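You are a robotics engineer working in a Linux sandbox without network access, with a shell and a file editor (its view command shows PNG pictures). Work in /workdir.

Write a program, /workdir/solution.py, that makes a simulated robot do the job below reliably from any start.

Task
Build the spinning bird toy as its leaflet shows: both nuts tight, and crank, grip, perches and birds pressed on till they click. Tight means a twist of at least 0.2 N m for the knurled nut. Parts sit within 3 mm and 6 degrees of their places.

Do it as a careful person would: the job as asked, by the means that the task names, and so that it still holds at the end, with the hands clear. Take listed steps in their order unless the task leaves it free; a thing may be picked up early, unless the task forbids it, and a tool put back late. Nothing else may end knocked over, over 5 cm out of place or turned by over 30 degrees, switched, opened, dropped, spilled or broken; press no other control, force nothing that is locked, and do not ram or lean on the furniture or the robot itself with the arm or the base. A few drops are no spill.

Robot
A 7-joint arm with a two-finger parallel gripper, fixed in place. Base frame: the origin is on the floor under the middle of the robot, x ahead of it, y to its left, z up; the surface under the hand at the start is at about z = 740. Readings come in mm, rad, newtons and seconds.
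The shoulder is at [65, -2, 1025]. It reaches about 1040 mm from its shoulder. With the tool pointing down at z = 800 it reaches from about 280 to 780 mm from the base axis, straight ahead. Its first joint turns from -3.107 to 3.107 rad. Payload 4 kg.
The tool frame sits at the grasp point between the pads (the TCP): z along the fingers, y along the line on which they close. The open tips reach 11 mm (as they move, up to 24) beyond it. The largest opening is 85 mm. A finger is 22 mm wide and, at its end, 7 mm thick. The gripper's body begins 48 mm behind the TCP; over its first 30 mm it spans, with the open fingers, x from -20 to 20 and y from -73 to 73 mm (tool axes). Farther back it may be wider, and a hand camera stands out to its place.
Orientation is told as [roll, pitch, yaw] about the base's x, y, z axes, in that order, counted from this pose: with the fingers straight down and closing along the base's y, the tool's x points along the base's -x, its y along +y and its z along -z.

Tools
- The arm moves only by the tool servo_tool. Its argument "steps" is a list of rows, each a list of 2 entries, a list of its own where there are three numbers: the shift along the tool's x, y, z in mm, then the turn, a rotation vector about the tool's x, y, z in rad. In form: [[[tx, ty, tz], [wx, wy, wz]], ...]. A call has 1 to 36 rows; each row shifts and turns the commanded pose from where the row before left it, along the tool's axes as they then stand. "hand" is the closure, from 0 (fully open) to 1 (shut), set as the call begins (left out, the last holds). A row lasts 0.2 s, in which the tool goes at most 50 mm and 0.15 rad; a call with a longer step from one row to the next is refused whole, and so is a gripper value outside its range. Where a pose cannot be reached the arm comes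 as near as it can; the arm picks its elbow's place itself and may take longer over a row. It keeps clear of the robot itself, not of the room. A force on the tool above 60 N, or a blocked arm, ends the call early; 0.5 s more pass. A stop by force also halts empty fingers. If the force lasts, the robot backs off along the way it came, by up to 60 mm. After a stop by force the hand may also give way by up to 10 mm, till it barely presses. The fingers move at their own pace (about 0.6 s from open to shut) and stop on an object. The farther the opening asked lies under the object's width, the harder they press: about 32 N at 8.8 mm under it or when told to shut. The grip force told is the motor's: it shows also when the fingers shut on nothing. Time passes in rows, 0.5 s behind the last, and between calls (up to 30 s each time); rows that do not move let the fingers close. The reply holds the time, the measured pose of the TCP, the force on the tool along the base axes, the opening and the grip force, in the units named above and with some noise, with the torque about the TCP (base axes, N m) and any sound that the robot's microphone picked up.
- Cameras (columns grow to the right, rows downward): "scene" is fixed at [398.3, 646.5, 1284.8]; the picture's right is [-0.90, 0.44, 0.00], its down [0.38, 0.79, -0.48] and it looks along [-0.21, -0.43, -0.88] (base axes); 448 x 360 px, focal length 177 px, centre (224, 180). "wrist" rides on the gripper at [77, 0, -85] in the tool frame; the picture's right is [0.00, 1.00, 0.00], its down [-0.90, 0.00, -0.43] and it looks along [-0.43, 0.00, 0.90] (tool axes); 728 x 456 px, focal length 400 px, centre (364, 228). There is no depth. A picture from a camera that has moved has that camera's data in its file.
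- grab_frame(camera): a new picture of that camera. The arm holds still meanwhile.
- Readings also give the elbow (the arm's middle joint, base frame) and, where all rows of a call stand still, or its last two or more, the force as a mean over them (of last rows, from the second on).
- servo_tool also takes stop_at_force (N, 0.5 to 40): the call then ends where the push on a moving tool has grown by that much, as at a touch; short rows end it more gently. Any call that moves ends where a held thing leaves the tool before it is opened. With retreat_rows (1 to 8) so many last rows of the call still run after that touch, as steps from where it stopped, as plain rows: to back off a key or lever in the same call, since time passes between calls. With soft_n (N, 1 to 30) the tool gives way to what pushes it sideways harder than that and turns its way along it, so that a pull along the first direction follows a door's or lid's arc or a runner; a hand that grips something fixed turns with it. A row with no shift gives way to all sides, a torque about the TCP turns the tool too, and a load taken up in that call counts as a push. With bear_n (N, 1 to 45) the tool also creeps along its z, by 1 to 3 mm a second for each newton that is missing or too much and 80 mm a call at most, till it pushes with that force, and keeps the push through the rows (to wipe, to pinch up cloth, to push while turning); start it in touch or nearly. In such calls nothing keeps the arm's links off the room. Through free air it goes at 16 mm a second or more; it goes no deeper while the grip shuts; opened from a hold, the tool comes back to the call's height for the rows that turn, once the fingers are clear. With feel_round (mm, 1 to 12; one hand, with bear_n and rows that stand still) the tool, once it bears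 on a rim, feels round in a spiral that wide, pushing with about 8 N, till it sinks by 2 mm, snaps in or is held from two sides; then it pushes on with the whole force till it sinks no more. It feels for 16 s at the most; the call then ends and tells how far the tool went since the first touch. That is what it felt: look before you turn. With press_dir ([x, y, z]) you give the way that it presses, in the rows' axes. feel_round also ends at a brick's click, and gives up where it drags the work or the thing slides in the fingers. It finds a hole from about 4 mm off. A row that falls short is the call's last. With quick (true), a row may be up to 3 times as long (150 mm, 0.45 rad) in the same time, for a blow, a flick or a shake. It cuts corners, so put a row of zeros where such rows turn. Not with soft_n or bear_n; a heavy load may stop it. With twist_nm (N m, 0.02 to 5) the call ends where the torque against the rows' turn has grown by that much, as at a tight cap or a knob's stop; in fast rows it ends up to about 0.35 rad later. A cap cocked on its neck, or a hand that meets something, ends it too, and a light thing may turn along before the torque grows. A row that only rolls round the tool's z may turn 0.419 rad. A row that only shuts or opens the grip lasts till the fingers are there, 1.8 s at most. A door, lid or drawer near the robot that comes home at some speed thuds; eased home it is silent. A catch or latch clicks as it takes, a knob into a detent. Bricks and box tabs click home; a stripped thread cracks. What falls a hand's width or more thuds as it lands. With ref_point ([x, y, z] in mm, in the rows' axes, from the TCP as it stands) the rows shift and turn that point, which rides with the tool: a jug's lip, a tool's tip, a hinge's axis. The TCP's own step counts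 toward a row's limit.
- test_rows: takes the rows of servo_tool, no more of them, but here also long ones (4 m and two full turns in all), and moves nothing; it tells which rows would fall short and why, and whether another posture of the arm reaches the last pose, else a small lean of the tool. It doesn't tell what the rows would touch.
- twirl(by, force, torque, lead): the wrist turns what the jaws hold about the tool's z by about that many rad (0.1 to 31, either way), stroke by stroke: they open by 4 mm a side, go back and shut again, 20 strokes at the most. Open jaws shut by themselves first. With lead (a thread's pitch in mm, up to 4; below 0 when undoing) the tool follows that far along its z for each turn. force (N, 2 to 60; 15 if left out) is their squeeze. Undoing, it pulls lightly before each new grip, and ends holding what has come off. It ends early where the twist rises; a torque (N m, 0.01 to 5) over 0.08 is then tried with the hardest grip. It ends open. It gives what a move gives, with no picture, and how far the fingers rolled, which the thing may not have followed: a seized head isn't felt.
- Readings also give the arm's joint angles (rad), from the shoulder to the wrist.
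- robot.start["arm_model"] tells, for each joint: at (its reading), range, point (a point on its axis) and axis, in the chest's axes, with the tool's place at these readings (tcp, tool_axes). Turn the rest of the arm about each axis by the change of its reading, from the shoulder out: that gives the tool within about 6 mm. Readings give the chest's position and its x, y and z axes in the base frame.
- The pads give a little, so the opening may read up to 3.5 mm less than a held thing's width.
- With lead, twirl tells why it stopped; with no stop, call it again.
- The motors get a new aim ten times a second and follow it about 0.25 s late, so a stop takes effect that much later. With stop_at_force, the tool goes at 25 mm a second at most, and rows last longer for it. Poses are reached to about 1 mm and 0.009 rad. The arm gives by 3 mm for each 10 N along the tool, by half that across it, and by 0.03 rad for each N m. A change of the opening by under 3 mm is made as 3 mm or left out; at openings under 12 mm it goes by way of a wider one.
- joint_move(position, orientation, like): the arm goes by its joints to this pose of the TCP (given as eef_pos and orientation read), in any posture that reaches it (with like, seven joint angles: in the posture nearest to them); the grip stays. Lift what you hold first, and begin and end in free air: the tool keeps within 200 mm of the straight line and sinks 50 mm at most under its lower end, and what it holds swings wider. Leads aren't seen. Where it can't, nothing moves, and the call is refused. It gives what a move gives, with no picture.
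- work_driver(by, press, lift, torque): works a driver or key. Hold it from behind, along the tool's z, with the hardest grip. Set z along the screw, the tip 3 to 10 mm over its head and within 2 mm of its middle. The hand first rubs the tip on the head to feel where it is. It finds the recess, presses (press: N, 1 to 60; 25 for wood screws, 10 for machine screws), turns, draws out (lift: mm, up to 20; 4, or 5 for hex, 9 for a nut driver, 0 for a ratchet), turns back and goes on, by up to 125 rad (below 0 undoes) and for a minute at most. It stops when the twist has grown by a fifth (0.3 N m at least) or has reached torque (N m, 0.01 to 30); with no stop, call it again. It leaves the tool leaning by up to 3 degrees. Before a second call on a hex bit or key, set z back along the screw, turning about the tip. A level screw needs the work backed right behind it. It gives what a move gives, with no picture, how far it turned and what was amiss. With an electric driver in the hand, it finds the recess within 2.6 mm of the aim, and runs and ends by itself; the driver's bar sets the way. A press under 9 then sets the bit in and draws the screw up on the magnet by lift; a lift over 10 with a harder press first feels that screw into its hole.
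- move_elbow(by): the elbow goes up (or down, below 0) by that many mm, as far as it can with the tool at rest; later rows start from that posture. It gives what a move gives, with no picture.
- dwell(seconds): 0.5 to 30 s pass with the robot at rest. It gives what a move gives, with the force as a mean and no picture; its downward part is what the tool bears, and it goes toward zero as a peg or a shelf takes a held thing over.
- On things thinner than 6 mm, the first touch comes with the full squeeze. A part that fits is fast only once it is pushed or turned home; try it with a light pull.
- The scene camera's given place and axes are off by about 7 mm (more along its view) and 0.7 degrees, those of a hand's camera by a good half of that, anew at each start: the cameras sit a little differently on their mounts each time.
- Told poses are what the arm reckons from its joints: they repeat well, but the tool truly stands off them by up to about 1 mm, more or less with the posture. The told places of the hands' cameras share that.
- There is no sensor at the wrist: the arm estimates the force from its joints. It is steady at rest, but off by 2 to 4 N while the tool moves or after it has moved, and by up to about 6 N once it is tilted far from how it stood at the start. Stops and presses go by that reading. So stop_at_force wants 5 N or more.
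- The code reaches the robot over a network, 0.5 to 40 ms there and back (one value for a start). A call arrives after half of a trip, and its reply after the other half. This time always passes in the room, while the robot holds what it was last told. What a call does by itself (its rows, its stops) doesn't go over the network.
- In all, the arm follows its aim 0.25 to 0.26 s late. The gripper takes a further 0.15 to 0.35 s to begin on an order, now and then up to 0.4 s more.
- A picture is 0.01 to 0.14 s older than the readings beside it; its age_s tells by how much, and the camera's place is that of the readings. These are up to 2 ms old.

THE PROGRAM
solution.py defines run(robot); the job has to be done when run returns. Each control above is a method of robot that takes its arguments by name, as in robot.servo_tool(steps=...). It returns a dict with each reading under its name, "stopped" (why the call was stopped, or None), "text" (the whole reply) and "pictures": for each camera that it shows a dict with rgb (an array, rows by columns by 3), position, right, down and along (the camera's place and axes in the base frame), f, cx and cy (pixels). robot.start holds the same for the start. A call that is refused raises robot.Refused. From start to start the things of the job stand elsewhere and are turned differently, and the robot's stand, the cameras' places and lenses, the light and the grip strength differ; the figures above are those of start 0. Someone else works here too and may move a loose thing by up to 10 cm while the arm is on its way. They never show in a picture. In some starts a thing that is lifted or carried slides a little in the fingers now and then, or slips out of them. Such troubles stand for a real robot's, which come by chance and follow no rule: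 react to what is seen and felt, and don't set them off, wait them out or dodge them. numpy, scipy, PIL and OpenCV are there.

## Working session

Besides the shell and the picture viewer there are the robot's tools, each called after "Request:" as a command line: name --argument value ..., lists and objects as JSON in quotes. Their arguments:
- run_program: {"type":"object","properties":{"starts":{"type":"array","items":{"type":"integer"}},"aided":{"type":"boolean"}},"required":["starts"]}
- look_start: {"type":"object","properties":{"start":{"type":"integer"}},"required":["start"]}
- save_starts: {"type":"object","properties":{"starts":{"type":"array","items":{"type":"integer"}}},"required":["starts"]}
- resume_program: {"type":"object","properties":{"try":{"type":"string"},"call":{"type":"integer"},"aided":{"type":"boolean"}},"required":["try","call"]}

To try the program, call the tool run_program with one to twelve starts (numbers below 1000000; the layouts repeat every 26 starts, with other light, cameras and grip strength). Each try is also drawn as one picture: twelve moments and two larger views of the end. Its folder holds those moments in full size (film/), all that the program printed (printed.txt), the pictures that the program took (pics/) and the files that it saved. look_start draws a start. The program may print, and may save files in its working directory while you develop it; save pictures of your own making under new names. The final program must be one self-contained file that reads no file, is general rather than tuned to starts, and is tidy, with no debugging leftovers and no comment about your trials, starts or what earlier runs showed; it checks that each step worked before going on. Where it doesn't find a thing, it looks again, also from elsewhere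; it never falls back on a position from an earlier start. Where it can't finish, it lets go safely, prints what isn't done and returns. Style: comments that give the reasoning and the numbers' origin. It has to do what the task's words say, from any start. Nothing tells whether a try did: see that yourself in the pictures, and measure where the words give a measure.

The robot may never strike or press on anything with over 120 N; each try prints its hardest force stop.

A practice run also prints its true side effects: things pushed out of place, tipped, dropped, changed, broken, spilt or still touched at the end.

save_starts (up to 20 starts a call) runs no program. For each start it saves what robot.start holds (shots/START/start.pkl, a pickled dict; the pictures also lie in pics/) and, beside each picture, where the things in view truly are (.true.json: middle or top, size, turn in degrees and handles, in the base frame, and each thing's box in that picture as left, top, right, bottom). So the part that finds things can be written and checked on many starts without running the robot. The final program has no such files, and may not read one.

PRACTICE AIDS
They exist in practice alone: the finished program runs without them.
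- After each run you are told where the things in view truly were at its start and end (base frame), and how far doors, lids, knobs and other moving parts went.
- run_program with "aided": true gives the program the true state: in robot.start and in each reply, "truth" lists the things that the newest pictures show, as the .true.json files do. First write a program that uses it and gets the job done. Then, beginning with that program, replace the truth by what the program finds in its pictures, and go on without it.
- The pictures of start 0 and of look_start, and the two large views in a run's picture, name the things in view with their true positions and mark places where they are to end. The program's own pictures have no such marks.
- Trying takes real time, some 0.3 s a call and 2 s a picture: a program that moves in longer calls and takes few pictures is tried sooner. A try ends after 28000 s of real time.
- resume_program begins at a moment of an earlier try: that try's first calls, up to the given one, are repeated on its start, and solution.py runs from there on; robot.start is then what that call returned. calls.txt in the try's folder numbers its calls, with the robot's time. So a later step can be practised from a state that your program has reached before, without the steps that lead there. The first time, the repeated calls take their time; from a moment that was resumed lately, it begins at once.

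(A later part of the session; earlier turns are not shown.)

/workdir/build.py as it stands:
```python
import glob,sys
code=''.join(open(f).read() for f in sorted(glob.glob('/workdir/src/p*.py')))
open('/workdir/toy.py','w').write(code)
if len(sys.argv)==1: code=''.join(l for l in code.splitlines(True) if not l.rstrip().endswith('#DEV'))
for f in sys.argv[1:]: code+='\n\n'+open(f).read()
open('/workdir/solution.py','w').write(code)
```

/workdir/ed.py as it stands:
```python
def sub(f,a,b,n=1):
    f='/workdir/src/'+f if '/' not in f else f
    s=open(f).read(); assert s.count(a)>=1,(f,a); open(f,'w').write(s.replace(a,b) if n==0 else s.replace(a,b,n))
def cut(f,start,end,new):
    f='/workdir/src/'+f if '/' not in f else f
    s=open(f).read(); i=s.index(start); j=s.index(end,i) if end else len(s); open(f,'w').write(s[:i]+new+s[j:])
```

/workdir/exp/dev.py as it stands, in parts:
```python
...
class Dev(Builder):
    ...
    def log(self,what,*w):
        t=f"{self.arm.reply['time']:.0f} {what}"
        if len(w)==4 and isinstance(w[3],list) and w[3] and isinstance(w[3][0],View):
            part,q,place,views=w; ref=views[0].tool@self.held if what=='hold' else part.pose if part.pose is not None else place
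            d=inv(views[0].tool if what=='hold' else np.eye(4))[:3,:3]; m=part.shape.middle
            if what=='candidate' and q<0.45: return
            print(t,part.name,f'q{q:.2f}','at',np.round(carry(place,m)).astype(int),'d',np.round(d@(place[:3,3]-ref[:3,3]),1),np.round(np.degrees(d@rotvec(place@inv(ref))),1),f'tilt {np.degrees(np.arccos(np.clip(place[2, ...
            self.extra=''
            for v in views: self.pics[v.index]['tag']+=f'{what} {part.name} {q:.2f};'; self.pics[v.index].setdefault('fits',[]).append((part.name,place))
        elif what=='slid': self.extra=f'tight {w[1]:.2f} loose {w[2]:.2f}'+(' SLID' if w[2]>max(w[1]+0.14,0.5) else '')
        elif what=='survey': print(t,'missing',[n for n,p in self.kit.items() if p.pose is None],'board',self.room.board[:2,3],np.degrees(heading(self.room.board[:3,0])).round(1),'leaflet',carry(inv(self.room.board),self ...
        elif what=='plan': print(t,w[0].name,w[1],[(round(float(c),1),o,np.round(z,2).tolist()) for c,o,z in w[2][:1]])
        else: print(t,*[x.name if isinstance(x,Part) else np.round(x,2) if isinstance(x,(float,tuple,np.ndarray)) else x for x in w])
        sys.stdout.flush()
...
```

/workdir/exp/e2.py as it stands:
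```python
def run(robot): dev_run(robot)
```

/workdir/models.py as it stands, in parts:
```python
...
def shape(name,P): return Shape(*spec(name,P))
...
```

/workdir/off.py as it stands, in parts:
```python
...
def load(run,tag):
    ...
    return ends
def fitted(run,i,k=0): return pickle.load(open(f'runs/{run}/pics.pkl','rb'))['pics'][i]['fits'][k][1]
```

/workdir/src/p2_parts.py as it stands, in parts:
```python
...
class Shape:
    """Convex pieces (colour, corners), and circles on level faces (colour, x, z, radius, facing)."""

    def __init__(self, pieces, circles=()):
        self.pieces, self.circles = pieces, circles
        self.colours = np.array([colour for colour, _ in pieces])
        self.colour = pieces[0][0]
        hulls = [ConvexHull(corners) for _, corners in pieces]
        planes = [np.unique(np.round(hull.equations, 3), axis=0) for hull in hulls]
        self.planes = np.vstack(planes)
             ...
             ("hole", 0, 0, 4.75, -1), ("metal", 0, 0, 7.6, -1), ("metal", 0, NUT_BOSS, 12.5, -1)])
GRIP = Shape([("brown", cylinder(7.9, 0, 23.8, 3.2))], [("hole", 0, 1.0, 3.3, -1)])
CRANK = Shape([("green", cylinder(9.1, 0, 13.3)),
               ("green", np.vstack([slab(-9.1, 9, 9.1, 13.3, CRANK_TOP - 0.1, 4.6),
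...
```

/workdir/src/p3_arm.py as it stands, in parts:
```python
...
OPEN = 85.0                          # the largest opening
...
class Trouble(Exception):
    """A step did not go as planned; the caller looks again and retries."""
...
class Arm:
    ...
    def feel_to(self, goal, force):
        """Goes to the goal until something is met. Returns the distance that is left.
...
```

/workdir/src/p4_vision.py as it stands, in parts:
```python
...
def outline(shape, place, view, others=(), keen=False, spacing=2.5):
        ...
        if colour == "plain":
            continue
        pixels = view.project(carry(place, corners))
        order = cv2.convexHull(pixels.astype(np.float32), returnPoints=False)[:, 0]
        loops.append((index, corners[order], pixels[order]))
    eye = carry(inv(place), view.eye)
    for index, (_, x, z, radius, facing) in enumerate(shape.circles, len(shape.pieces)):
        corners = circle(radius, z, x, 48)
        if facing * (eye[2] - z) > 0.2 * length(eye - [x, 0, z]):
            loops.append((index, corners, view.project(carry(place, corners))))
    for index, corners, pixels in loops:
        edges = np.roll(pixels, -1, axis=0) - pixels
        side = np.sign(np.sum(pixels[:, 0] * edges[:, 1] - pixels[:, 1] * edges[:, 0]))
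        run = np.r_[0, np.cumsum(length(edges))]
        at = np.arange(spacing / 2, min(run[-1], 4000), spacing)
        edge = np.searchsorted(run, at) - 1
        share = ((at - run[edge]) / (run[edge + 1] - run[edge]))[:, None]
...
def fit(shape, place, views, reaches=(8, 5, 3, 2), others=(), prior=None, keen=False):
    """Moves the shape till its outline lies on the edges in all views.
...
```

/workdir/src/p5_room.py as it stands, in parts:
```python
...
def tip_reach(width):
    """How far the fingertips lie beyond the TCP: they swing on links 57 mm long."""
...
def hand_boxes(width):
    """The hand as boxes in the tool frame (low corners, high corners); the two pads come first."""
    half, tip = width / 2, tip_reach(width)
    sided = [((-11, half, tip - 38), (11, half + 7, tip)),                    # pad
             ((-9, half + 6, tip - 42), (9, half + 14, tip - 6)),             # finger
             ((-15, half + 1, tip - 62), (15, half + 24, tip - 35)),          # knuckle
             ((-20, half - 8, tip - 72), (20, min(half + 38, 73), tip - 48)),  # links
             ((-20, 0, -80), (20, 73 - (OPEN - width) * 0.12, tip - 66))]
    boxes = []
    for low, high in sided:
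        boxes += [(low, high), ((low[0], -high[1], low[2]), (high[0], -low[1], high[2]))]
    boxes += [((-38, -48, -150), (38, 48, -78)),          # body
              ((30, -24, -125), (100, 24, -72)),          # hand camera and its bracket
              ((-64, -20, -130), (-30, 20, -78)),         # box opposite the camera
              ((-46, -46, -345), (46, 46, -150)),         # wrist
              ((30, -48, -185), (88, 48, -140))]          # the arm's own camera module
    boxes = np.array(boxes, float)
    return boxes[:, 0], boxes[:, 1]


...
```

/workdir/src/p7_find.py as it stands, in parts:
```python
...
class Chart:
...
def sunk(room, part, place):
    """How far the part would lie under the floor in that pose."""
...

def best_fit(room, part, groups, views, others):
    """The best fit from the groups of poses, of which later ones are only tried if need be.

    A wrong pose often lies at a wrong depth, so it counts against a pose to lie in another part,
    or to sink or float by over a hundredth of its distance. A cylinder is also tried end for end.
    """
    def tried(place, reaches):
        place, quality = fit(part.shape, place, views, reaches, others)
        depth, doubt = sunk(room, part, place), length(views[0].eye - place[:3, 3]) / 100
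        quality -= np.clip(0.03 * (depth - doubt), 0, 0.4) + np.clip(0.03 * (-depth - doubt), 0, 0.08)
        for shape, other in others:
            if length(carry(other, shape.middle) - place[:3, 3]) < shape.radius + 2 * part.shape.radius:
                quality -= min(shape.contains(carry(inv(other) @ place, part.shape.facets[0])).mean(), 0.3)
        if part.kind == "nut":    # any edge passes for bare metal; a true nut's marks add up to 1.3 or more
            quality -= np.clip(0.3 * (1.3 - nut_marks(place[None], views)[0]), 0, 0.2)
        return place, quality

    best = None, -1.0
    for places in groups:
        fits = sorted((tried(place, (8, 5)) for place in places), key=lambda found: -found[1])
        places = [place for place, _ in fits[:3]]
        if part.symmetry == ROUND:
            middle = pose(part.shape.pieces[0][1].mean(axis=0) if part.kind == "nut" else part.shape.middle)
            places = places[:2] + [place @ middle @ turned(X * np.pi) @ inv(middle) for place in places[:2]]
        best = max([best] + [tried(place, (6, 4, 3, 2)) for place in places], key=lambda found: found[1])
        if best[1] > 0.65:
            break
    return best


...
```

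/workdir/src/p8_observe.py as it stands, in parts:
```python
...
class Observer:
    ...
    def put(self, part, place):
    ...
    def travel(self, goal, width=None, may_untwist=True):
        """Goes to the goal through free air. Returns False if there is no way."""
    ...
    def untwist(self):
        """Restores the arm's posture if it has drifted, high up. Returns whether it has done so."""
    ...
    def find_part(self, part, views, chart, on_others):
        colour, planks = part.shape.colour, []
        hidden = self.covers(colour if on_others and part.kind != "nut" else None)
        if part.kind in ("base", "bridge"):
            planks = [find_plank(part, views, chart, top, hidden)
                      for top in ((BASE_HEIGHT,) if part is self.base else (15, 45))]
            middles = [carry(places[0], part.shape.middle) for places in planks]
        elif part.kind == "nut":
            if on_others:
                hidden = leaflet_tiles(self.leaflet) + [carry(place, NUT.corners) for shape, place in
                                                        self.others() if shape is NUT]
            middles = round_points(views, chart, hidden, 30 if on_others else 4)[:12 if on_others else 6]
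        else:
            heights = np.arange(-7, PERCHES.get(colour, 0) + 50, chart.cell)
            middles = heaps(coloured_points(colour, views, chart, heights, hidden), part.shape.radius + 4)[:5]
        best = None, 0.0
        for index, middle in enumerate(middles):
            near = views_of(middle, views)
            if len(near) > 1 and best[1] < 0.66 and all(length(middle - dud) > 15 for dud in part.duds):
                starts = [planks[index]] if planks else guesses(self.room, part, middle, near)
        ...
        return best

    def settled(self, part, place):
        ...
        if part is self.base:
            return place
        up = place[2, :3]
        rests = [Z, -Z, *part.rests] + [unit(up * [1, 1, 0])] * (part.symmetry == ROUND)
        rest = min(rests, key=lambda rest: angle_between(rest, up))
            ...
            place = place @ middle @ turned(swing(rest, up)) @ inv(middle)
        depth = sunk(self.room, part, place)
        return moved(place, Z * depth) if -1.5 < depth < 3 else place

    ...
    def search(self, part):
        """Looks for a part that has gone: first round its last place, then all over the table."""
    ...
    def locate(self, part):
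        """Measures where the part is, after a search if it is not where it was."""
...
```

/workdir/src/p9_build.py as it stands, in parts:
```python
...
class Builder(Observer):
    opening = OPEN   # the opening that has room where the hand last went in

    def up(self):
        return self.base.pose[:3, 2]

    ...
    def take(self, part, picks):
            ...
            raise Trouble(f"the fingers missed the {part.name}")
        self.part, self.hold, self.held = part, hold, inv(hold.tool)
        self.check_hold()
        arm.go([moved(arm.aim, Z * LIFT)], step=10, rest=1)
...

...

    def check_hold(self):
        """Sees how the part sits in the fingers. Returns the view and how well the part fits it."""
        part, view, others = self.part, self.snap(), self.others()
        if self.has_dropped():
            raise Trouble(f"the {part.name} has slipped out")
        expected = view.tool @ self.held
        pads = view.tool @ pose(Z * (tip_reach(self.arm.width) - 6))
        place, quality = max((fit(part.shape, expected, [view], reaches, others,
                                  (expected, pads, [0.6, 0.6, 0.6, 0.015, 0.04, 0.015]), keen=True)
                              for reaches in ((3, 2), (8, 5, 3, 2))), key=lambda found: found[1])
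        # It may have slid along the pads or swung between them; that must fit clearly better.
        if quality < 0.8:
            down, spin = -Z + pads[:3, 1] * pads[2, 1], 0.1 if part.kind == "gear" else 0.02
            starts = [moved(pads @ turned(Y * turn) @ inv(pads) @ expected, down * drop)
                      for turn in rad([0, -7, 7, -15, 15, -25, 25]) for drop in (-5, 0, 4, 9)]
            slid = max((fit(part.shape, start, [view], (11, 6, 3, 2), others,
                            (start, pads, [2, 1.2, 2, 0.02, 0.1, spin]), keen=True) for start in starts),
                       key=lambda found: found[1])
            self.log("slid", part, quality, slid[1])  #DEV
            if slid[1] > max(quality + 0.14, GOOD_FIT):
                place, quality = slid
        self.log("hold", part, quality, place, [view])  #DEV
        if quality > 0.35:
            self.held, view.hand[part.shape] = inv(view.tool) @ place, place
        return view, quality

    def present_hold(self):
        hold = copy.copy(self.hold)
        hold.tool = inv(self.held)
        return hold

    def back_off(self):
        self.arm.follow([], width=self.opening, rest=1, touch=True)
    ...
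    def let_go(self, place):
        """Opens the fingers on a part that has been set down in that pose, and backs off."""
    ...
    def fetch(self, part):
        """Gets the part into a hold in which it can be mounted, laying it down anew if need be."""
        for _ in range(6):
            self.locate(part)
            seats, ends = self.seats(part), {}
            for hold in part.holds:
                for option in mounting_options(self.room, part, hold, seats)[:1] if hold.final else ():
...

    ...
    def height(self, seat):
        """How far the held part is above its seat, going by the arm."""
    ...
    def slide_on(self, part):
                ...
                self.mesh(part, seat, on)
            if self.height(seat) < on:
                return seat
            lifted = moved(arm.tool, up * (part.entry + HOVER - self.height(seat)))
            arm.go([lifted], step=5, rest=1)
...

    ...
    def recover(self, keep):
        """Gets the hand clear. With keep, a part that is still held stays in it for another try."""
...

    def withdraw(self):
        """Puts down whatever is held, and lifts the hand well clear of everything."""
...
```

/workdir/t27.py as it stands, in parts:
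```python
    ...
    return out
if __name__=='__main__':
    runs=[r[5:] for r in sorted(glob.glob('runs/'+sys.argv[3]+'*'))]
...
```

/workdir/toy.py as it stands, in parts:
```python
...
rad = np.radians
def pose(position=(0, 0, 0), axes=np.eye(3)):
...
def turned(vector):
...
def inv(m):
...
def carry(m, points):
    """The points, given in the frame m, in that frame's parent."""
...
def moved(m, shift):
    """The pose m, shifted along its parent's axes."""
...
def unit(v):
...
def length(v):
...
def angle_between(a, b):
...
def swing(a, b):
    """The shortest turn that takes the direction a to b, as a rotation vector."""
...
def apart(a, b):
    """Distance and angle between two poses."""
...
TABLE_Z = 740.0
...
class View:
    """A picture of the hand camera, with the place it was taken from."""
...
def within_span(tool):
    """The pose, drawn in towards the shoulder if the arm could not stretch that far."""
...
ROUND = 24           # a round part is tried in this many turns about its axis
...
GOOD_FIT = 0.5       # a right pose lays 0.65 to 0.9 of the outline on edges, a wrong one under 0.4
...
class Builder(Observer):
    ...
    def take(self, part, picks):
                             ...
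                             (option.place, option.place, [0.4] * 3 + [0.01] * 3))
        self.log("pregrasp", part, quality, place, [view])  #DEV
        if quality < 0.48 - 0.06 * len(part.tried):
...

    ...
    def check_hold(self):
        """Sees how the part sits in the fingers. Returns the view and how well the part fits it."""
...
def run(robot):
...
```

Request:
run_program --starts '[131]'

```text
start 131: the program ran to its end; ended at 138 s after 20 calls; force stops 0; side effects: none; picture: runs/020_start131/film.png
truly, at the start (base frame, mm): toy base middle [430.0, 359.0, 778.0], turned -46.0 degrees; green gear middle [165.0, 609.0, 768.0], turned -77.0 degrees; red gear middle [145.0, 432.0, 768.0], turned 143.0 degrees; yellow gear middle [289.0, 742.0, 758.0], turned -94.0 degrees; blue gear middle [329.0, 630.0, 768.0], turned -166.0 degrees; gear bridge middle [337.0, 269.0, 761.0], turned -46.0 degrees; knurled nut middle [247.0, 474.0, 757.0], turned -173.0 degrees; knurled nut middle [273.0, 411.0, 757.0], turned -12.0 degrees; green crank middle [653.0, 291.0, 758.0], turned -43.0 degrees; red perch middle [623.0, 254.0, 805.0], turned -46.0 degrees; red bird middle [576.0, 149.0, 759.0], turned -56.0 degrees; yellow perch middle [569.0, 201.0, 787.0], turned -46.0 degrees; yellow bird middle [492.0, 420.0, 759.0], turned -101.0 degrees; blue perch middle [608.0, 32.0, 757.0], turned 78.0 degrees; blue bird middle [648.0, 117.0, 759.0], turned -170.0 degrees; grey work board middle [398.0, 328.0, 751.0], turned -46.0 degrees
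truly, at the end (base frame, mm): toy base middle [430.0, 359.0, 778.0], turned -46.0 degrees; green gear middle [165.0, 609.0, 768.0], turned -77.0 degrees; red gear middle [145.0, 432.0, 768.0], turned 143.0 degrees; yellow gear middle [289.0, 742.0, 758.0], turned -94.0 degrees; blue gear middle [329.0, 630.0, 768.0], turned -166.0 degrees; gear bridge middle [337.0, 269.0, 761.0], turned -46.0 degrees; knurled nut middle [247.0, 474.0, 757.0], turned -173.0 degrees; knurled nut middle [273.0, 411.0, 757.0], turned -12.0 degrees; green crank middle [653.0, 291.0, 758.0], turned -43.0 degrees; crank grip middle [732.0, 147.0, 758.0], turned 72.0 degrees; red perch middle [623.0, 254.0, 805.0], turned -46.0 degrees; red bird middle [576.0, 149.0, 759.0], turned -56.0 degrees; yellow perch middle [569.0, 201.0, 787.0], turned -46.0 degrees; yellow bird middle [492.0, 420.0, 759.0], turned -101.0 degrees; blue perch middle [608.0, 32.0, 757.0], turned 78.0 degrees; blue bird middle [648.0, 117.0, 759.0], turned -170.0 degrees
True [ 0.56 -0.1  -0.03  2.05 -0.01  0.49  0.02]
  took 0
20 untwist [ 0.05  0.4  -0.89  2.   -2.34 -0.46  0.1 ]
30 untwisted True [ 0.72 -0.1  -0.02  2.05 -0.01  0.48  0.01]
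  took 10
41 untwist [ 0.52  1.02 -0.98  0.94 -2.19 -1.99  2.7 ]
53 untwisted True [ 0.58 -0.1  -0.07  2.05 -0.02  0.49  0.02]
  took 12
61 untwist [ 1.34  1.23  1.55  0.7   2.33 -1.7  -0.52]
77 untwisted True [ 0.78 -0.1   0.01  2.05  0.    0.49  0.  ]
  took 17
91 untwist [ 0.5   0.95  0.3   0.76  2.44 -1.7   2.84]
106 untwisted True [ 0.53 -0.09 -0.1   2.04 -0.04  0.49  0.04]
  took 15
113 untwist [ 1.25  0.79  1.19  1.57  2.35 -0.78 -0.72]
126 untwisted True [ 0.48 -0.1   0.03  2.05 -0.    0.49  0.01]
  took 13
129 untwist [ 0.05  1.07 -1.18  1.02  0.42  1.45 -0.92]
138 untwisted True [ 0.68 -0.1  -0.03  2.05 -0.02  0.5   0.03]
  took 8
```

```bash
cd /workdir && cat > t22.py <<'E'
# replay check_hold on recorded pictures
from off import *
import sys,cv2,glob
from multiprocessing import Pool
class B(Builder):
    def snap(self):
        v=self.v; v.hand[self.part.shape]=v.tool@self.held; return v
    def log(self,what,*w):
        if what=='slid': self.note=f'tight {w[1]:.2f} loose {w[2]:.2f}'
    def has_dropped(self): return False
def one(run):
    P=pickle.load(open(f'runs/{run}/pics.pkl','rb'))['pics']; out=[]; b=None
    for i,p in enumerate(P):
        if 'pregrasp' in p['tag']:
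            name,pre=p['fits'][0]; cks=[pickle.load(open(f,'rb')) for f in glob.glob(f'runs/{run}/ck_*.pkl')]
            try: b=load(run,name.replace(' ','_'))
            except Exception: b=None; continue
            b.__class__=B; b.part=b.kit[name]; b.held=None; k=0; b.hold_quality=0
        if not p['tag'].startswith('hold') or b is None: continue
        q=dict(p); q['rgb']=cv2.imdecode(p['rgb'],1); b.v=View(q,p['width'],p['m']); b.arm.width=p['width']
        if b.held is None: b.held=inv(b.v.tool)@pre
        old=b.held; b.note=''; _,qu=b.check_hold(); d,a=apart(old@pose(b.part.shape.middle),b.held@pose(b.part.shape.middle)); k+=1
        if qu<0.55 or d>1.8 or a>rad(4): out.append(f"{run[-3:]} {i} #{k} {name} q{qu:.2f} moved {d:.1f} {np.degrees(a):.0f} {b.note} | was {p['tag'].split(';')[0].split()[-1]}")
    return out
if __name__=='__main__':
    for o in Pool(2).map(one,[r[5:] for r in sorted(glob.glob('runs/'+sys.argv[1]+'*'))]):
        if o: print('\n'.join(o))
E
OMP_NUM_THREADS=1 timeout 570 python3 t22.py 019
```

```text
131 92 #1 crank q0.76 moved 0.7 4 tight 0.76 loose 0.81 | was 0.75
131 111 #4 grip q0.90 moved 1.3 6 tight 0.74 loose 0.90 | was 0.89
133 52 #3 yellow gear q0.83 moved 0.9 9 tight 0.33 loose 0.83 | was 0.81
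133 98 #1 crank q0.78 moved 1.2 5 tight 0.78 loose 0.82 | was 0.78
133 111 #1 grip q0.91 moved 3.4 5 tight 0.74 loose 0.91 | was 0.92
133 151 #3 blue bird q0.46 moved 1.0 2 tight 0.46 loose 0.53 | was 0.46
134 87 #1 crank q0.74 moved 0.5 4 tight 0.74 loose 0.79 | was 0.75
136 81 #1 crank q0.77 moved 3.6 2 tight 0.57 loose 0.77 | was 0.78
138 96 #1 crank q0.70 moved 0.3 5 tight 0.70 loose 0.75 | was 0.70
138 107 #1 grip q0.32 moved 0.0 0 tight 0.32 loose 0.36 | was 0.31
138 108 #2 grip q0.28 moved 0.0 0 tight 0.28 loose 0.38 | was 0.29
138 109 #3 grip q0.29 moved 0.0 0 tight 0.29 loose 0.32 | was 0.30
138 116 #4 grip q0.87 moved 2.0 14 tight 0.51 loose 0.87 | was 0.61
139 140 #1 grip q0.95 moved 1.0 14 tight 0.48 loose 0.95 | was 0.98
139 148 #3 grip q0.90 moved 1.2 7 tight 0.69 loose 0.90 | was 0.89
140 81 #1 crank q0.70 moved 3.9 8 tight 0.41 loose 0.70 | was 0.70
140 102 #3 crank q0.47 moved 1.3 2 tight 0.47 loose 0.60 | was 0.46
140 112 #1 crank q0.80 moved 3.3 3 tight 0.65 loose 0.80 | was 0.80
140 150 #1 crank q0.40 moved 0.4 0 tight 0.40 loose 0.47 | was 0.40
140 151 #2 crank q0.41 moved 0.3 1 tight 0.41 loose 0.45 | was 0.41
140 152 #3 crank q0.45 moved 0.2 1 tight 0.45 loose 0.44 | was 0.44
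140 162 #1 crank q0.68 moved 2.9 17 tight 0.34 loose 0.68 | was 0.67
140 180 #1 crank q0.44 moved 0.5 1 tight 0.44 loose 0.49 | was 0.37
140 181 #2 crank q0.41 moved 0.1 0 tight 0.41 loose 0.47 | was 0.38
140 182 #3 crank q0.43 moved 0.2 1 tight 0.43 loose 0.48 | was 0.40
140 186 #1 crank q0.36 moved 0.3 1 tight 0.36 loose 0.46 | was 0.44
140 187 #2 crank q0.34 moved 0.0 0 tight 0.34 loose 0.47 | was 0.40
140 188 #3 crank q0.36 moved 0.2 0 tight 0.36 loose 0.48 | was 0.42
140 230 #1 crank q0.44 moved 0.5 1 tight 0.44 loose 0.49 | was 0.46
140 231 #2 crank q0.41 moved 0.1 0 tight 0.41 loose 0.46 | was 0.41
140 232 #3 crank q0.44 moved 0.0 0 tight 0.44 loose 0.48 | was 0.43
140 237 #2 crank q0.86 moved 2.5 2 tight 0.71 loose 0.86 | was 0.85
149 101 #3 crank q0.76 moved 0.6 7 tight 0.76 loose 0.84 | was 0.76
```

```bash
cd /workdir && python3 pv.py 019_start131 109,110,111 60 3 3 && cp v/s.png v/a.png && python3 pv.py 019_start139 146,147,148 60 3 3 && cp v/s.png v/b.png && python3 pv.py 019_start138 107,115,116 60 3 3 && cp v/s.png v/c.png && python3 pv.py 019_start140 149,150,151 90 2 3 && python3 -c "
import cv2,numpy as np
I=[cv2.imread(f'v/{n}.png') for n in 'abcs']; cv2.imwrite('v/s.png',np.vstack(I))"
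```

```text
(no output)
```

View /workdir/v/s.png

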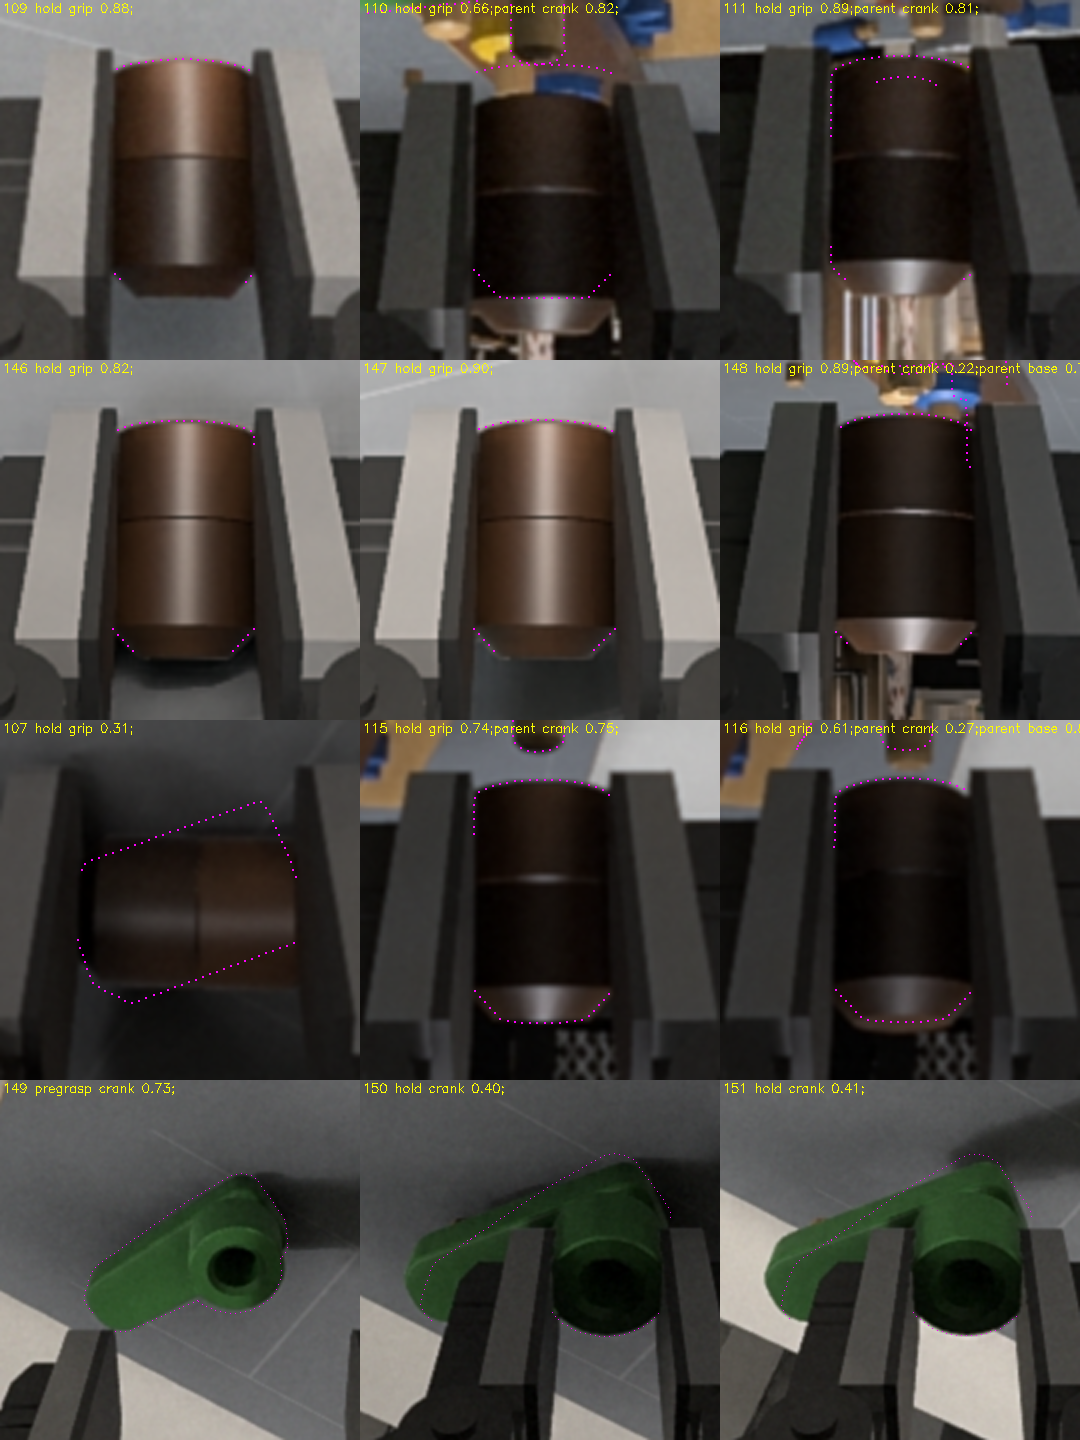

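```bash
cd /workdir && python3 - <<'E'
from ed import *
sub('p2_parts.py','''[("hole", 0, 1.0, 3.3, -1)])''','''
             [("hole", 0, 1.0, 3.3, -1), ("seam", 0, 10.3, 7.9, 0), ("seam", 0, 20.6, 7.9, 0)])''')
sub('p2_parts.py','''23.8, 3.2))], \n''','''23.8, 3.2))],\n''')
sub('p2_parts.py','''    """Convex pieces (colour, corners), and circles on level faces (colour, x, z, radius, facing)."""''','''    """Convex pieces (colour, corners), and level circles on them (colour, x, z, radius, facing).

    A circle faces up (1), down (-1) or outwards (0).
    """''')
sub('p4_vision.py','if facing * (eye[2] - z) > 0.2 * length(eye - [x, 0, z]):','''steepness = (eye[2] - z) / length(eye - [x, 0, z])
        if facing * steepness > 0.2 if facing else abs(steepness) < 0.7:''')
sub('p5_room.py','((-20, half - 8, tip - 72), (20, min(half + 38, 73), tip - 48)),  # links','((-20, max(half - 8, min(half, 9)), tip - 72), (20, min(half + 38, 73), tip - 48)),  # links')
f='p9_build.py'
cut(f,'    def check_hold(self):','    def present_hold','''    def check_hold(self):
        """Sees how the part sits in the fingers. Returns the view and how well the part fits it."""
        part, view, others = self.part, self.snap(), self.others()
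        if self.has_dropped():
            raise Trouble(f"the {part.name} has slipped out")
        expected = view.tool @ self.held
        pads = view.tool @ pose(Z * (tip_reach(self.arm.width) - 6))

        def best_of(starts, reaches, spread):
            return max((fit(part.shape, start, [view], reach, others, (start, pads, spread), keen=True)
                        for start in starts for reach in reaches), key=lambda found: found[1])

        place, quality = best_of([expected], [(3, 2), (8, 5, 3, 2)], [0.6, 0.6, 0.6, 0.015, 0.04, 0.015])
        # If it fits clearly worse than before, it may have slid along the pads or swung between
        # them, or else have been squared up by them. Such a pose must then fit clearly better.
        down = -Z + pads[:3, 1] * pads[2, 1]
        slides = [(Y * turn, drop) for turn in rad([0, -7, 7, -15, 15, -25, 25]) for drop in (-5, 0, 4, 9)]
        turns = [(axis * turn, 0) for axis in (X, Y, Z) for turn in rad([-8, 8, -18, 18])]
        for moves, bar, loose in ((slides, 0.78 * self.last_fit, 0.02), (turns, GOOD_FIT, 0.1)):
            if quality < bar:
                starts = [moved(pads @ turned(turn) @ inv(pads) @ expected, down * drop) for turn, drop in moves]
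                other = best_of(starts, [(11, 6, 3, 2)], [2, 1.2, 2, loose, 0.1, loose])
                self.log("slid", part, quality, other[1])  #DEV
                if other[1] > max(quality + 0.14, GOOD_FIT):
                    place, quality = other
        self.log("hold", part, quality, place, [view])  #DEV
        if quality > 0.35:
            self.held, view.hand[part.shape] = inv(view.tool) @ place, place
            self.last_fit = max(quality, 0.65)
        return view, quality

''')
sub(f,'''        self.part, self.hold, self.held = part, hold, inv(hold.tool)
''','''        self.part, self.hold, self.held, self.last_fit = part, hold, inv(hold.tool), 1.0
''')
sub(f,'''where the hand last went in
''','''where the hand last went in
    last_fit = 1.0   # how well the held part fitted its last picture
''')
E
python3 build.py exp/dev.py exp/e2.py; sed -i 's/b.hold_quality=0/b.last_fit=1.0/' t22.py; OMP_NUM_THREADS=1 timeout 570 python3 t22.py 019
```

```text
131 92 #1 crank q0.76 moved 0.7 4 tight 0.76 loose 0.81 | was 0.75
133 52 #3 yellow gear q0.84 moved 0.9 9 tight 0.37 loose 0.84 | was 0.81
133 98 #1 crank q0.78 moved 1.2 5  | was 0.78
133 151 #3 blue bird q0.70 moved 1.2 6 tight 0.46 loose 0.70 | was 0.46
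134 87 #1 crank q0.74 moved 0.5 4 tight 0.74 loose 0.79 | was 0.75
136 81 #1 crank q0.77 moved 3.6 2 tight 0.57 loose 0.77 | was 0.78
138 96 #1 crank q0.70 moved 0.3 5 tight 0.70 loose 0.75 | was 0.70
138 107 #1 grip q0.68 moved 1.7 21 tight 0.32 loose 0.68 | was 0.31
138 116 #4 grip q0.87 moved 1.6 11 tight 0.57 loose 0.87 | was 0.61
139 140 #1 grip q0.88 moved 1.0 13 tight 0.48 loose 0.88 | was 0.98
140 81 #1 crank q0.70 moved 3.9 8 tight 0.41 loose 0.70 | was 0.70
140 102 #3 crank q0.70 moved 3.0 14 tight 0.47 loose 0.70 | was 0.46
140 112 #1 crank q0.80 moved 3.3 3 tight 0.65 loose 0.80 | was 0.80
140 150 #1 crank q0.87 moved 1.8 15 tight 0.40 loose 0.87 | was 0.40
140 162 #1 crank q0.68 moved 2.9 17 tight 0.34 loose 0.68 | was 0.67
140 180 #1 crank q0.87 moved 1.1 16 tight 0.44 loose 0.87 | was 0.37
140 186 #1 crank q0.89 moved 0.9 14 tight 0.36 loose 0.89 | was 0.44
140 230 #1 crank q0.87 moved 1.1 14 tight 0.44 loose 0.87 | was 0.46
149 101 #3 crank q0.76 moved 0.6 7  | was 0.76
```

```bash
cd /workdir && OMP_NUM_THREADS=1 timeout 570 python3 t27.py measure grip 019 | cut -c1-150
```

```text
131  884 grip       old q0.76 [733 147 757] tilt  91.6 | new q0.72 [734 147 757] tilt 90 sunk 0.5  [97, 98] 0.2s
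131  945 grip       old q0.81 [130 505 758] tilt  90.8 | new q0.75 [130 505 758] tilt 90 sunk -0.1  [105, 106] 0.2s
131 1086 grip       old q0.85 [124 495 758] tilt  93.4 | new q0.76 [124 496 758] tilt 90 sunk 0.1  [126, 127] 0.7s
131 1124 grip       old q0.90 [122 500 758] tilt  91.9 | new q0.77 [122 500 758] tilt 91 sunk -0.0  [132, 133] 0.2s

133  865 grip       old q0.79 [870 -11 758] tilt  87.9 | new q0.70 [870 -11 758] tilt 87 sunk 0.3  [103, 104] 0.3s
133  898 grip       old q0.84 [ 772 -104  758] tilt  87.6 | new q0.73 [ 772 -104  758] tilt 87 sunk 0.1  [108, 109] 0.2s
134  827 grip       old q0.75 [639  57 758] tilt  91.7 | new q0.70 [639  57 758] tilt 88 sunk 0.6  [92, 93] 0.7s
135  840 grip       old q0.81 [ 489 -283  758] tilt  88.1 | new q0.74 [ 489 -283  758] tilt 88 sunk 0.7  [105, 106] 0.3s
136  796 grip       old q0.81 [494  93 757] tilt  89.9 | new q0.73 [494  93 757] tilt 91 sunk 1.5  [92, 93] 0.2s
136  813 grip       old q0.83 [494  93 757] tilt  89.1 | new q0.73 [494  93 757] tilt 90 sunk 1.1  [95, 96] 0.2s
137  825 grip       old q0.81 [730  93 757] tilt  89.4 | new q0.72 [730  93 758] tilt 89 sunk 0.5  [92, 93] 0.2s
137  859 grip       old q0.93 [205 481 758] tilt  92.4 | new q0.81 [205 481 758] tilt 90 sunk 0.2  [98, 99] 0.7s
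137  897 grip       old q0.94 [201 477 758] tilt  89.9 | new q0.82 [201 477 758] tilt 89 sunk -0.3  [106, 107] 0.2s
137  925 grip       old q0.90 [205 480 758] tilt  91.5 | new q0.78 [205 480 758] tilt 90 sunk -0.5  [112, 113] 0.2s
137  976 grip       old q0.06 [267 500 813] tilt  91.9 | new q0.40 [280 518 762] tilt 5 sunk 0.3  [119, 120] 0.7s
137 1004 grip       old q0.75 [281 521 758] tilt  92.8 | new q0.67 [281 521 758] tilt 93 sunk 0.6  [124, 125] 0.2s
138  833 grip       old q0.77 [839 122 757] tilt  89.9 | new q0.73 [839 122 757] tilt 89 sunk 0.7  [101, 102] 0.2s
138  870 grip       old q0.86 [840 125 758] tilt  88.2 | new q0.77 [840 125 758] tilt 89 sunk 0.4  [104, 105] 0.2s
138  906 grip       old q0.83 [237 468 758] tilt  88.3 | new q0.77 [237 468 758] tilt 88 sunk 0.5  [110, 111] 0.2s
138  988 grip       old q0.67 [507 477 818] tilt 123.4 | new q0.19 [490 446 765] tilt 46 sunk -1.4  [119, 120] 0.7s
138 1062 grip       old q0.90 [475 715 747] tilt  89.7 | new q0.77 [475 715 747] tilt 90 sunk 0.5  [134, 135] 0.2s
138 1121 grip       old q0.81 [502 467 814] tilt  30.3 | new q0.20 [493 452 760] tilt 70 sunk 1.0  [142, 143] 0.7s
138 1197 grip       old q0.81 [623 537 748] tilt  92.9 | new q0.75 [623 537 748] tilt 92 sunk 0.5  [157, 158] 0.7s
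138 1226 grip       old q0.85 [623 537 748] tilt  91.9 | new q0.78 [622 537 748] tilt 91 sunk 0.2  [159, 160] 0.7s
139  843 grip       old q0.73 [378 166 752] tilt 178.2 | new q0.75 [378 166 752] tilt 179 sunk 0.4  [96, 97] 0.2s
139  877 grip       old q0.74 [223 470 762] tilt 179.2 | new q0.73 [223 470 762] tilt 179 sunk 0.5  [102, 103] 0.2s
139  905 grip       old q0.77 [223 471 766] tilt   0.8 | new q0.75 [223 471 762] tilt 180 sunk -0.2  [108, 109] 0.2s
139  984 grip       old q0.46 [463 413 807] tilt  32.1 | new q0.17 [455 405 795] tilt 128 sunk -34.0  [117, 118] 0.7s
139  990 grip       old q0.65 [466 413 814] tilt  77.5 | new q0.21 [441 419 757] tilt 104 sunk 2.4  [117, 118, 119, 120] 1.3s
139 1016 grip       old q0.73 [466 406 803] tilt 107.6 | new q0.14 [459 402 796] tilt 59 sunk -33.5  [122, 123] 0.7s
139 1092 grip       old q0.68 [463 491 759] tilt 101.6 | new q0.54 [463 493 760] tilt 109 sunk 0.5  [137, 138] 0.7s
139 1122 grip       old q0.92 [222 473 759] tilt  91.1 | new q0.85 [222 473 759] tilt 92 sunk -0.9  [143, 144] 0.2s
139 1183 grip       old q0.88 [224 471 757] tilt  89.4 | new q0.83 [224 471 757] tilt 91 sunk 0.5  [153, 154] 0.2s
139 1352 grip       old q0.79 [539 452 758] tilt  85.8 | new q0.78 [539 452 758] tilt 90 sunk -0.3  [173, 174] 0.6s
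139 1402 grip       old q0.86 [224 471 758] tilt  89.0 | new q0.78 [224 471 758] tilt 88 sunk 0.7  [179, 180] 0.2s
139 1463 grip       old q0.79 [225 471 757] tilt  90.1 | new q0.72 [225 471 757] tilt 90 sunk 0.8  [191, 192] 0.2s


149  852 grip       old q0.70 [816  23 757] tilt  88.4 | new q0.64 [816  23 757] tilt 90 sunk 0.6  [105, 106] 0.7s
149  887 grip       old q0.89 [252 459 758] tilt  89.7 | new q0.79 [252 459 757] tilt 88 sunk 0.7  [111, 112] 0.2s
```

```bash
cd /workdir && OMP_NUM_THREADS=1 timeout 570 python3 t27.py candidate grip 019 | cut -c1-130 | grep .; python3 pv.py 019_start139 137,138,139 70 3 3
```

```text
131   59 grip       old q0.89 [732 147 758] tilt  87.5 | new q0.85 [732 147 758] tilt 90 sunk -0.4  [5, 4] 0.3s
131 1064 grip       old q0.83 [124 495 758] tilt  94.1 | new q0.71 [124 495 758] tilt 91 sunk 0.3  [125, 124, 123] 0.3s
132   60 grip       old q0.82 [763  48 758] tilt 109.6 | new q0.70 [763  47 758] tilt 96 sunk 1.1  [6, 5, 7] 0.3s
132 1288 grip       old q0.91 [763  48 758] tilt  86.7 | new q0.83 [763  48 758] tilt 87 sunk -0.0  [244, 245, 243] 0.3s
132 1449 grip       old q0.89 [762  48 758] tilt  86.7 | new q0.80 [763  48 758] tilt 88 sunk 0.0  [260, 261, 259] 0.3s
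133   67 grip       old q0.94 [871 -10 758] tilt  96.3 | new q0.84 [871 -10 758] tilt 91 sunk 0.3  [12, 11] 0.2s
134   58 grip       old q0.73 [637  56 759] tilt  70.6 | new q0.88 [638  57 758] tilt 89 sunk -0.1  [6, 7, 5] 1.1s
135   64 grip       old q0.78 [ 488 -285  757] tilt  82.0 | new q0.68 [ 488 -285  757] tilt 85 sunk 1.6  [9, 8, 10] 0.3s
136   58 grip       old q0.91 [494  91 757] tilt  87.0 | new q0.84 [494  91 757] tilt 89 sunk 0.6  [7, 6] 0.2s
137   59 grip       old q0.76 [731  91 758] tilt 116.3 | new q0.67 [731  91 758] tilt 123 sunk 2.6  [4, 5, 6] 0.3s
137  994 grip       old q0.88 [281 521 759] tilt  85.8 | new q0.80 [281 520 758] tilt 90 sunk -0.2  [121, 122, 123] 0.3s
138   64 grip       old q0.86 [837 120 761] tilt 100.7 | new q0.76 [837 120 759] tilt 87 sunk -0.9  [5, 6, 4] 0.3s
138 1044 grip       old q0.71 [474 715 749] tilt 136.1 | new q0.83 [474 715 748] tilt 89 sunk -0.2  [126, 125, 127] 1.0s
138 1178 grip       old q0.88 [622 537 750] tilt  92.3 | new q0.63 [622 536 750] tilt 39 sunk 4.2  [150, 151] 0.7s
139   63 grip       old q0.75 [380 164 751] tilt 176.3 | new q0.75 [380 164 754] tilt 4 sunk -1.7  [8, 9, 7] 0.3s
139 1073 grip       old q0.71 [463 491 756] tilt  87.2 | new q0.71 [463 491 756] tilt 90 sunk 1.5  [134, 133, 132] 0.3s
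139 1319 grip       old q0.74 [539 453 757] tilt  89.6 | new q0.71 [539 453 757] tilt 89 sunk 0.7  [170, 169, 168] 0.3s
140   64 grip       old q0.82 [693 180 760] tilt 127.6 | new q0.69 [693 180 759] tilt 132 sunk 2.3  [5, 6, 7] 0.3s
140 1388 grip       old q0.83 [693 178 760] tilt  82.7 | new q0.75 [693 179 759] tilt 83 sunk -0.2  [131, 132, 133] 0.3s
140 2163 grip       old q0.86 [693 179 759] tilt  82.6 | new q0.77 [693 179 758] tilt 83 sunk 0.7  [217, 218, 219] 0.3s
144   64 grip       old q0.76 [540 225 758] tilt  69.3 | new q0.84 [541 225 757] tilt 89 sunk 1.4  [8, 7, 6] 1.0s
144 1485 grip       old q0.68 [540 225 758] tilt  63.3 | new q0.82 [541 226 758] tilt 91 sunk 0.2  [109, 110, 111] 1.0s
144 2394 grip       old q0.74 [542 225 759] tilt 119.4 | new q0.83 [541 225 758] tilt 88 sunk 0.7  [125, 126, 127] 1.0s
149   66 grip       old q0.69 [817  26 761] tilt  38.4 | new q0.63 [817  26 762] tilt 33 sunk 2.6  [12, 11] 0.6s
```

View /workdir/v/s.png

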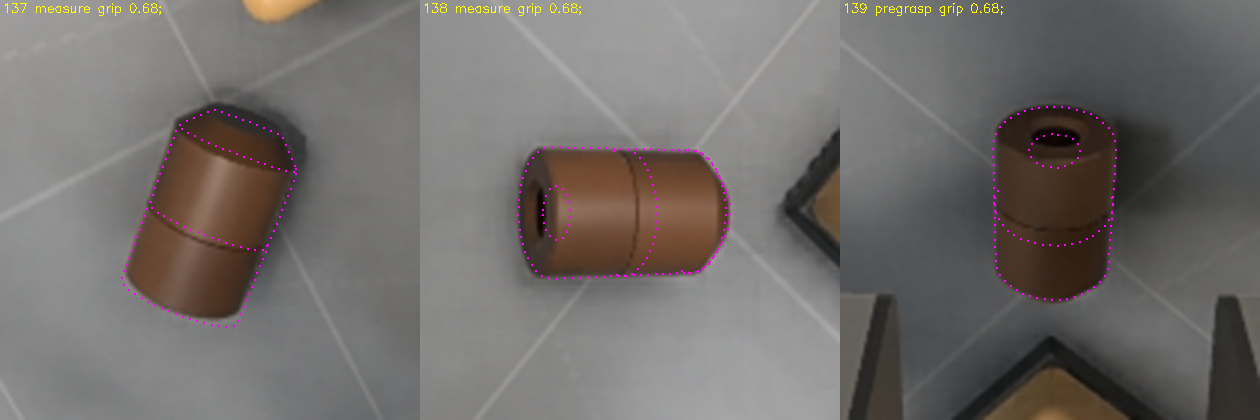

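```bash
cd /workdir && python3 - <<'E'
from ed import *
sub('p7_find.py','''def best_fit(room''','''def nearest_rest(part, place):
    """The pose turned about its middle into the nearest stable attitude, and the angle of that turn."""
    up, middle = place[2, :3], pose(part.shape.middle)
    rests = [Z, -Z, *part.rests] + [unit(up * [1, 1, 0])] * (part.symmetry == ROUND)
    rest = min(rests, key=lambda rest: angle_between(rest, up))
    return place @ middle @ turned(swing(rest, up)) @ inv(middle), angle_between(rest, up)


def best_fit(room''')
sub('p7_find.py','''    def tried(place, reaches):
        place, quality = fit(part.shape, place, views, reaches, others)
''','''    def tried(place, reaches, prior=None):
        place, quality = fit(part.shape, place, views, reaches, others, prior)
''')
sub('p7_find.py','''        best = max([best] + [tried(place, (6, 4, 3, 2)) for place in places], key=lambda found: found[1])
''','''        fits = [tried(place, (6, 4, 3, 2)) for place in places]
        for place, _ in list(fits):    # a dark shadow can pull a free fit askew
            place, angle = nearest_rest(part, place)
            if rad(3) < angle < rad(35):
                place = moved(place, Z * sunk(room, part, place))
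                frame = pose(carry(place, part.shape.middle))
                fits.append(tried(place, (5, 3, 2), (place, frame, [3, 3, 0.2, 0.01, 0.01, 1])))
        best = max([best] + fits, key=lambda found: found[1])
''')
cut('p8_observe.py','''        up = place[2, :3]
        rests = [Z''','''        depth = sunk(self.room, part, place)''','''        resting, angle = nearest_rest(part, place)
        # Outlines give the tilt to 2 degrees; that of the short, dark grip only to 4.
        place = resting if angle < rad(6 if part.kind == "grip" else 3.5) else place
''')
f='p9_build.py'
sub(f,'''        for _ in range(6):
            self.locate(part)
''','''        for _ in range(6):
            self.untwist()
            self.locate(part)
''')
sub(f,'''            if self.height(seat) < on:
                return seat
            lifted''','''            off = (inv(seat) @ arm.tool @ self.held)[:3, 3]
            # Lower than the pin's top, but far to the side, it has slipped down beside the pin.
            if off[2] < on and length(off[:2]) < 5:
                return seat
            lifted''')
sub(f,'''            if part.kind == "nut":
                self.put(part, seat)
''','''            if part.kind == "nut":
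                if self.height(seat) < 3:    # the right way up, it meets the thread 7 mm above its seat
                    raise Trouble(f"the {part.name} has found no thread")
                self.put(part, seat)
''')
cut(f,'    def withdraw(self):',None,'''    def lower_here(self):
        """The last resort for a part that cannot be put down in a planned way."""
        arm = self.arm
        arm.feel_to(moved(arm.aim, Z * (TABLE_Z - arm.aim[2, 3])), 6)
        self.opening = min(arm.width + 10, OPEN)
        self.let_go(arm.tool @ self.held)

    def withdraw(self):
        """Puts down whatever is held, and lifts the hand well clear of everything."""
        for step in (lambda: self.part and self.recover(keep=False),
                     lambda: self.part and self.lower_here(),
                     lambda: self.travel(within_span(moved(self.arm.aim, Z * max(
                         TABLE_Z + 300 - self.arm.aim[2, 3], 0))))):
            try:
                step()
            except (Trouble, self.robot.Refused) as trouble:
                print(f"While getting clear: {trouble}.")
''')
E
python3 build.py exp/dev.py exp/e2.py;  OMP_NUM_THREADS=1 timeout 570 python3 t27.py measure grip 019_start139 | cut -c1-130 | grep .; for k in crank bird perch gear; do OMP_NUM_THREADS=1 timeout 570 python3 t27.py measure $k 019_start13 | grep . | python3 -c "
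import sys,re
n=0
for l in sys.stdin:
    m=re.search(r'old q(\S+) \[(.*?)\] tilt +(\S+) \| new q(\S+) \[(.*?)\] tilt (\S+)',l); n+=1
    if float(m[1])>0.5 and (abs(float(m[1])-float(m[4]))>0.06 or abs(float(m[3])-float(m[6]))>3.5): print(l[:125])
print(n)"; done
```

```text
139  843 grip       old q0.73 [378 166 752] tilt 178.2 | new q0.75 [378 166 752] tilt 179 sunk 0.4  [96, 97] 0.2s
139  877 grip       old q0.74 [223 470 762] tilt 179.2 | new q0.73 [223 470 762] tilt 179 sunk 0.5  [102, 103] 0.2s
139  905 grip       old q0.77 [223 471 766] tilt   0.8 | new q0.75 [223 471 762] tilt 180 sunk -0.2  [108, 109] 0.2s
139  984 grip       old q0.46 [463 413 807] tilt  32.1 | new q0.18 [449 406 762] tilt 0 sunk 0.0  [117, 118] 0.7s
139  990 grip       old q0.65 [466 413 814] tilt  77.5 | new q0.21 [441 419 757] tilt 104 sunk 2.4  [117, 118, 119, 120] 1.4s
139 1016 grip       old q0.73 [466 406 803] tilt 107.6 | new q0.14 [459 402 796] tilt 59 sunk -33.5  [122, 123] 0.7s
139 1092 grip       old q0.68 [463 491 759] tilt 101.6 | new q0.67 [463 491 758] tilt 90 sunk 0.1  [137, 138] 0.7s
139 1122 grip       old q0.92 [222 473 759] tilt  91.1 | new q0.85 [222 473 759] tilt 92 sunk -0.9  [143, 144] 0.2s
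139 1183 grip       old q0.88 [224 471 757] tilt  89.4 | new q0.83 [224 471 757] tilt 91 sunk 0.5  [153, 154] 0.2s
139 1352 grip       old q0.79 [539 452 758] tilt  85.8 | new q0.78 [539 452 758] tilt 90 sunk -0.3  [173, 174] 0.7s
139 1402 grip       old q0.86 [224 471 758] tilt  89.0 | new q0.78 [224 471 758] tilt 88 sunk 0.7  [179, 180] 0.2s
139 1463 grip       old q0.79 [225 471 757] tilt  90.1 | new q0.72 [225 471 757] tilt 90 sunk 0.8  [191, 192] 0.2s
12
135 1109 yellow bird old q0.73 [ 651 -455  749] tilt  86.4 | new q0.65 [ 651 -455  749] tilt 86 sunk 4.0  [153, 154] 0.3s

21
17
36
```

```bash
cd /workdir && python3 build.py exp/dev.py exp/e2.py && python3 -m pyflakes toy.py 2>/dev/null | head
```

```text
(no output)
```

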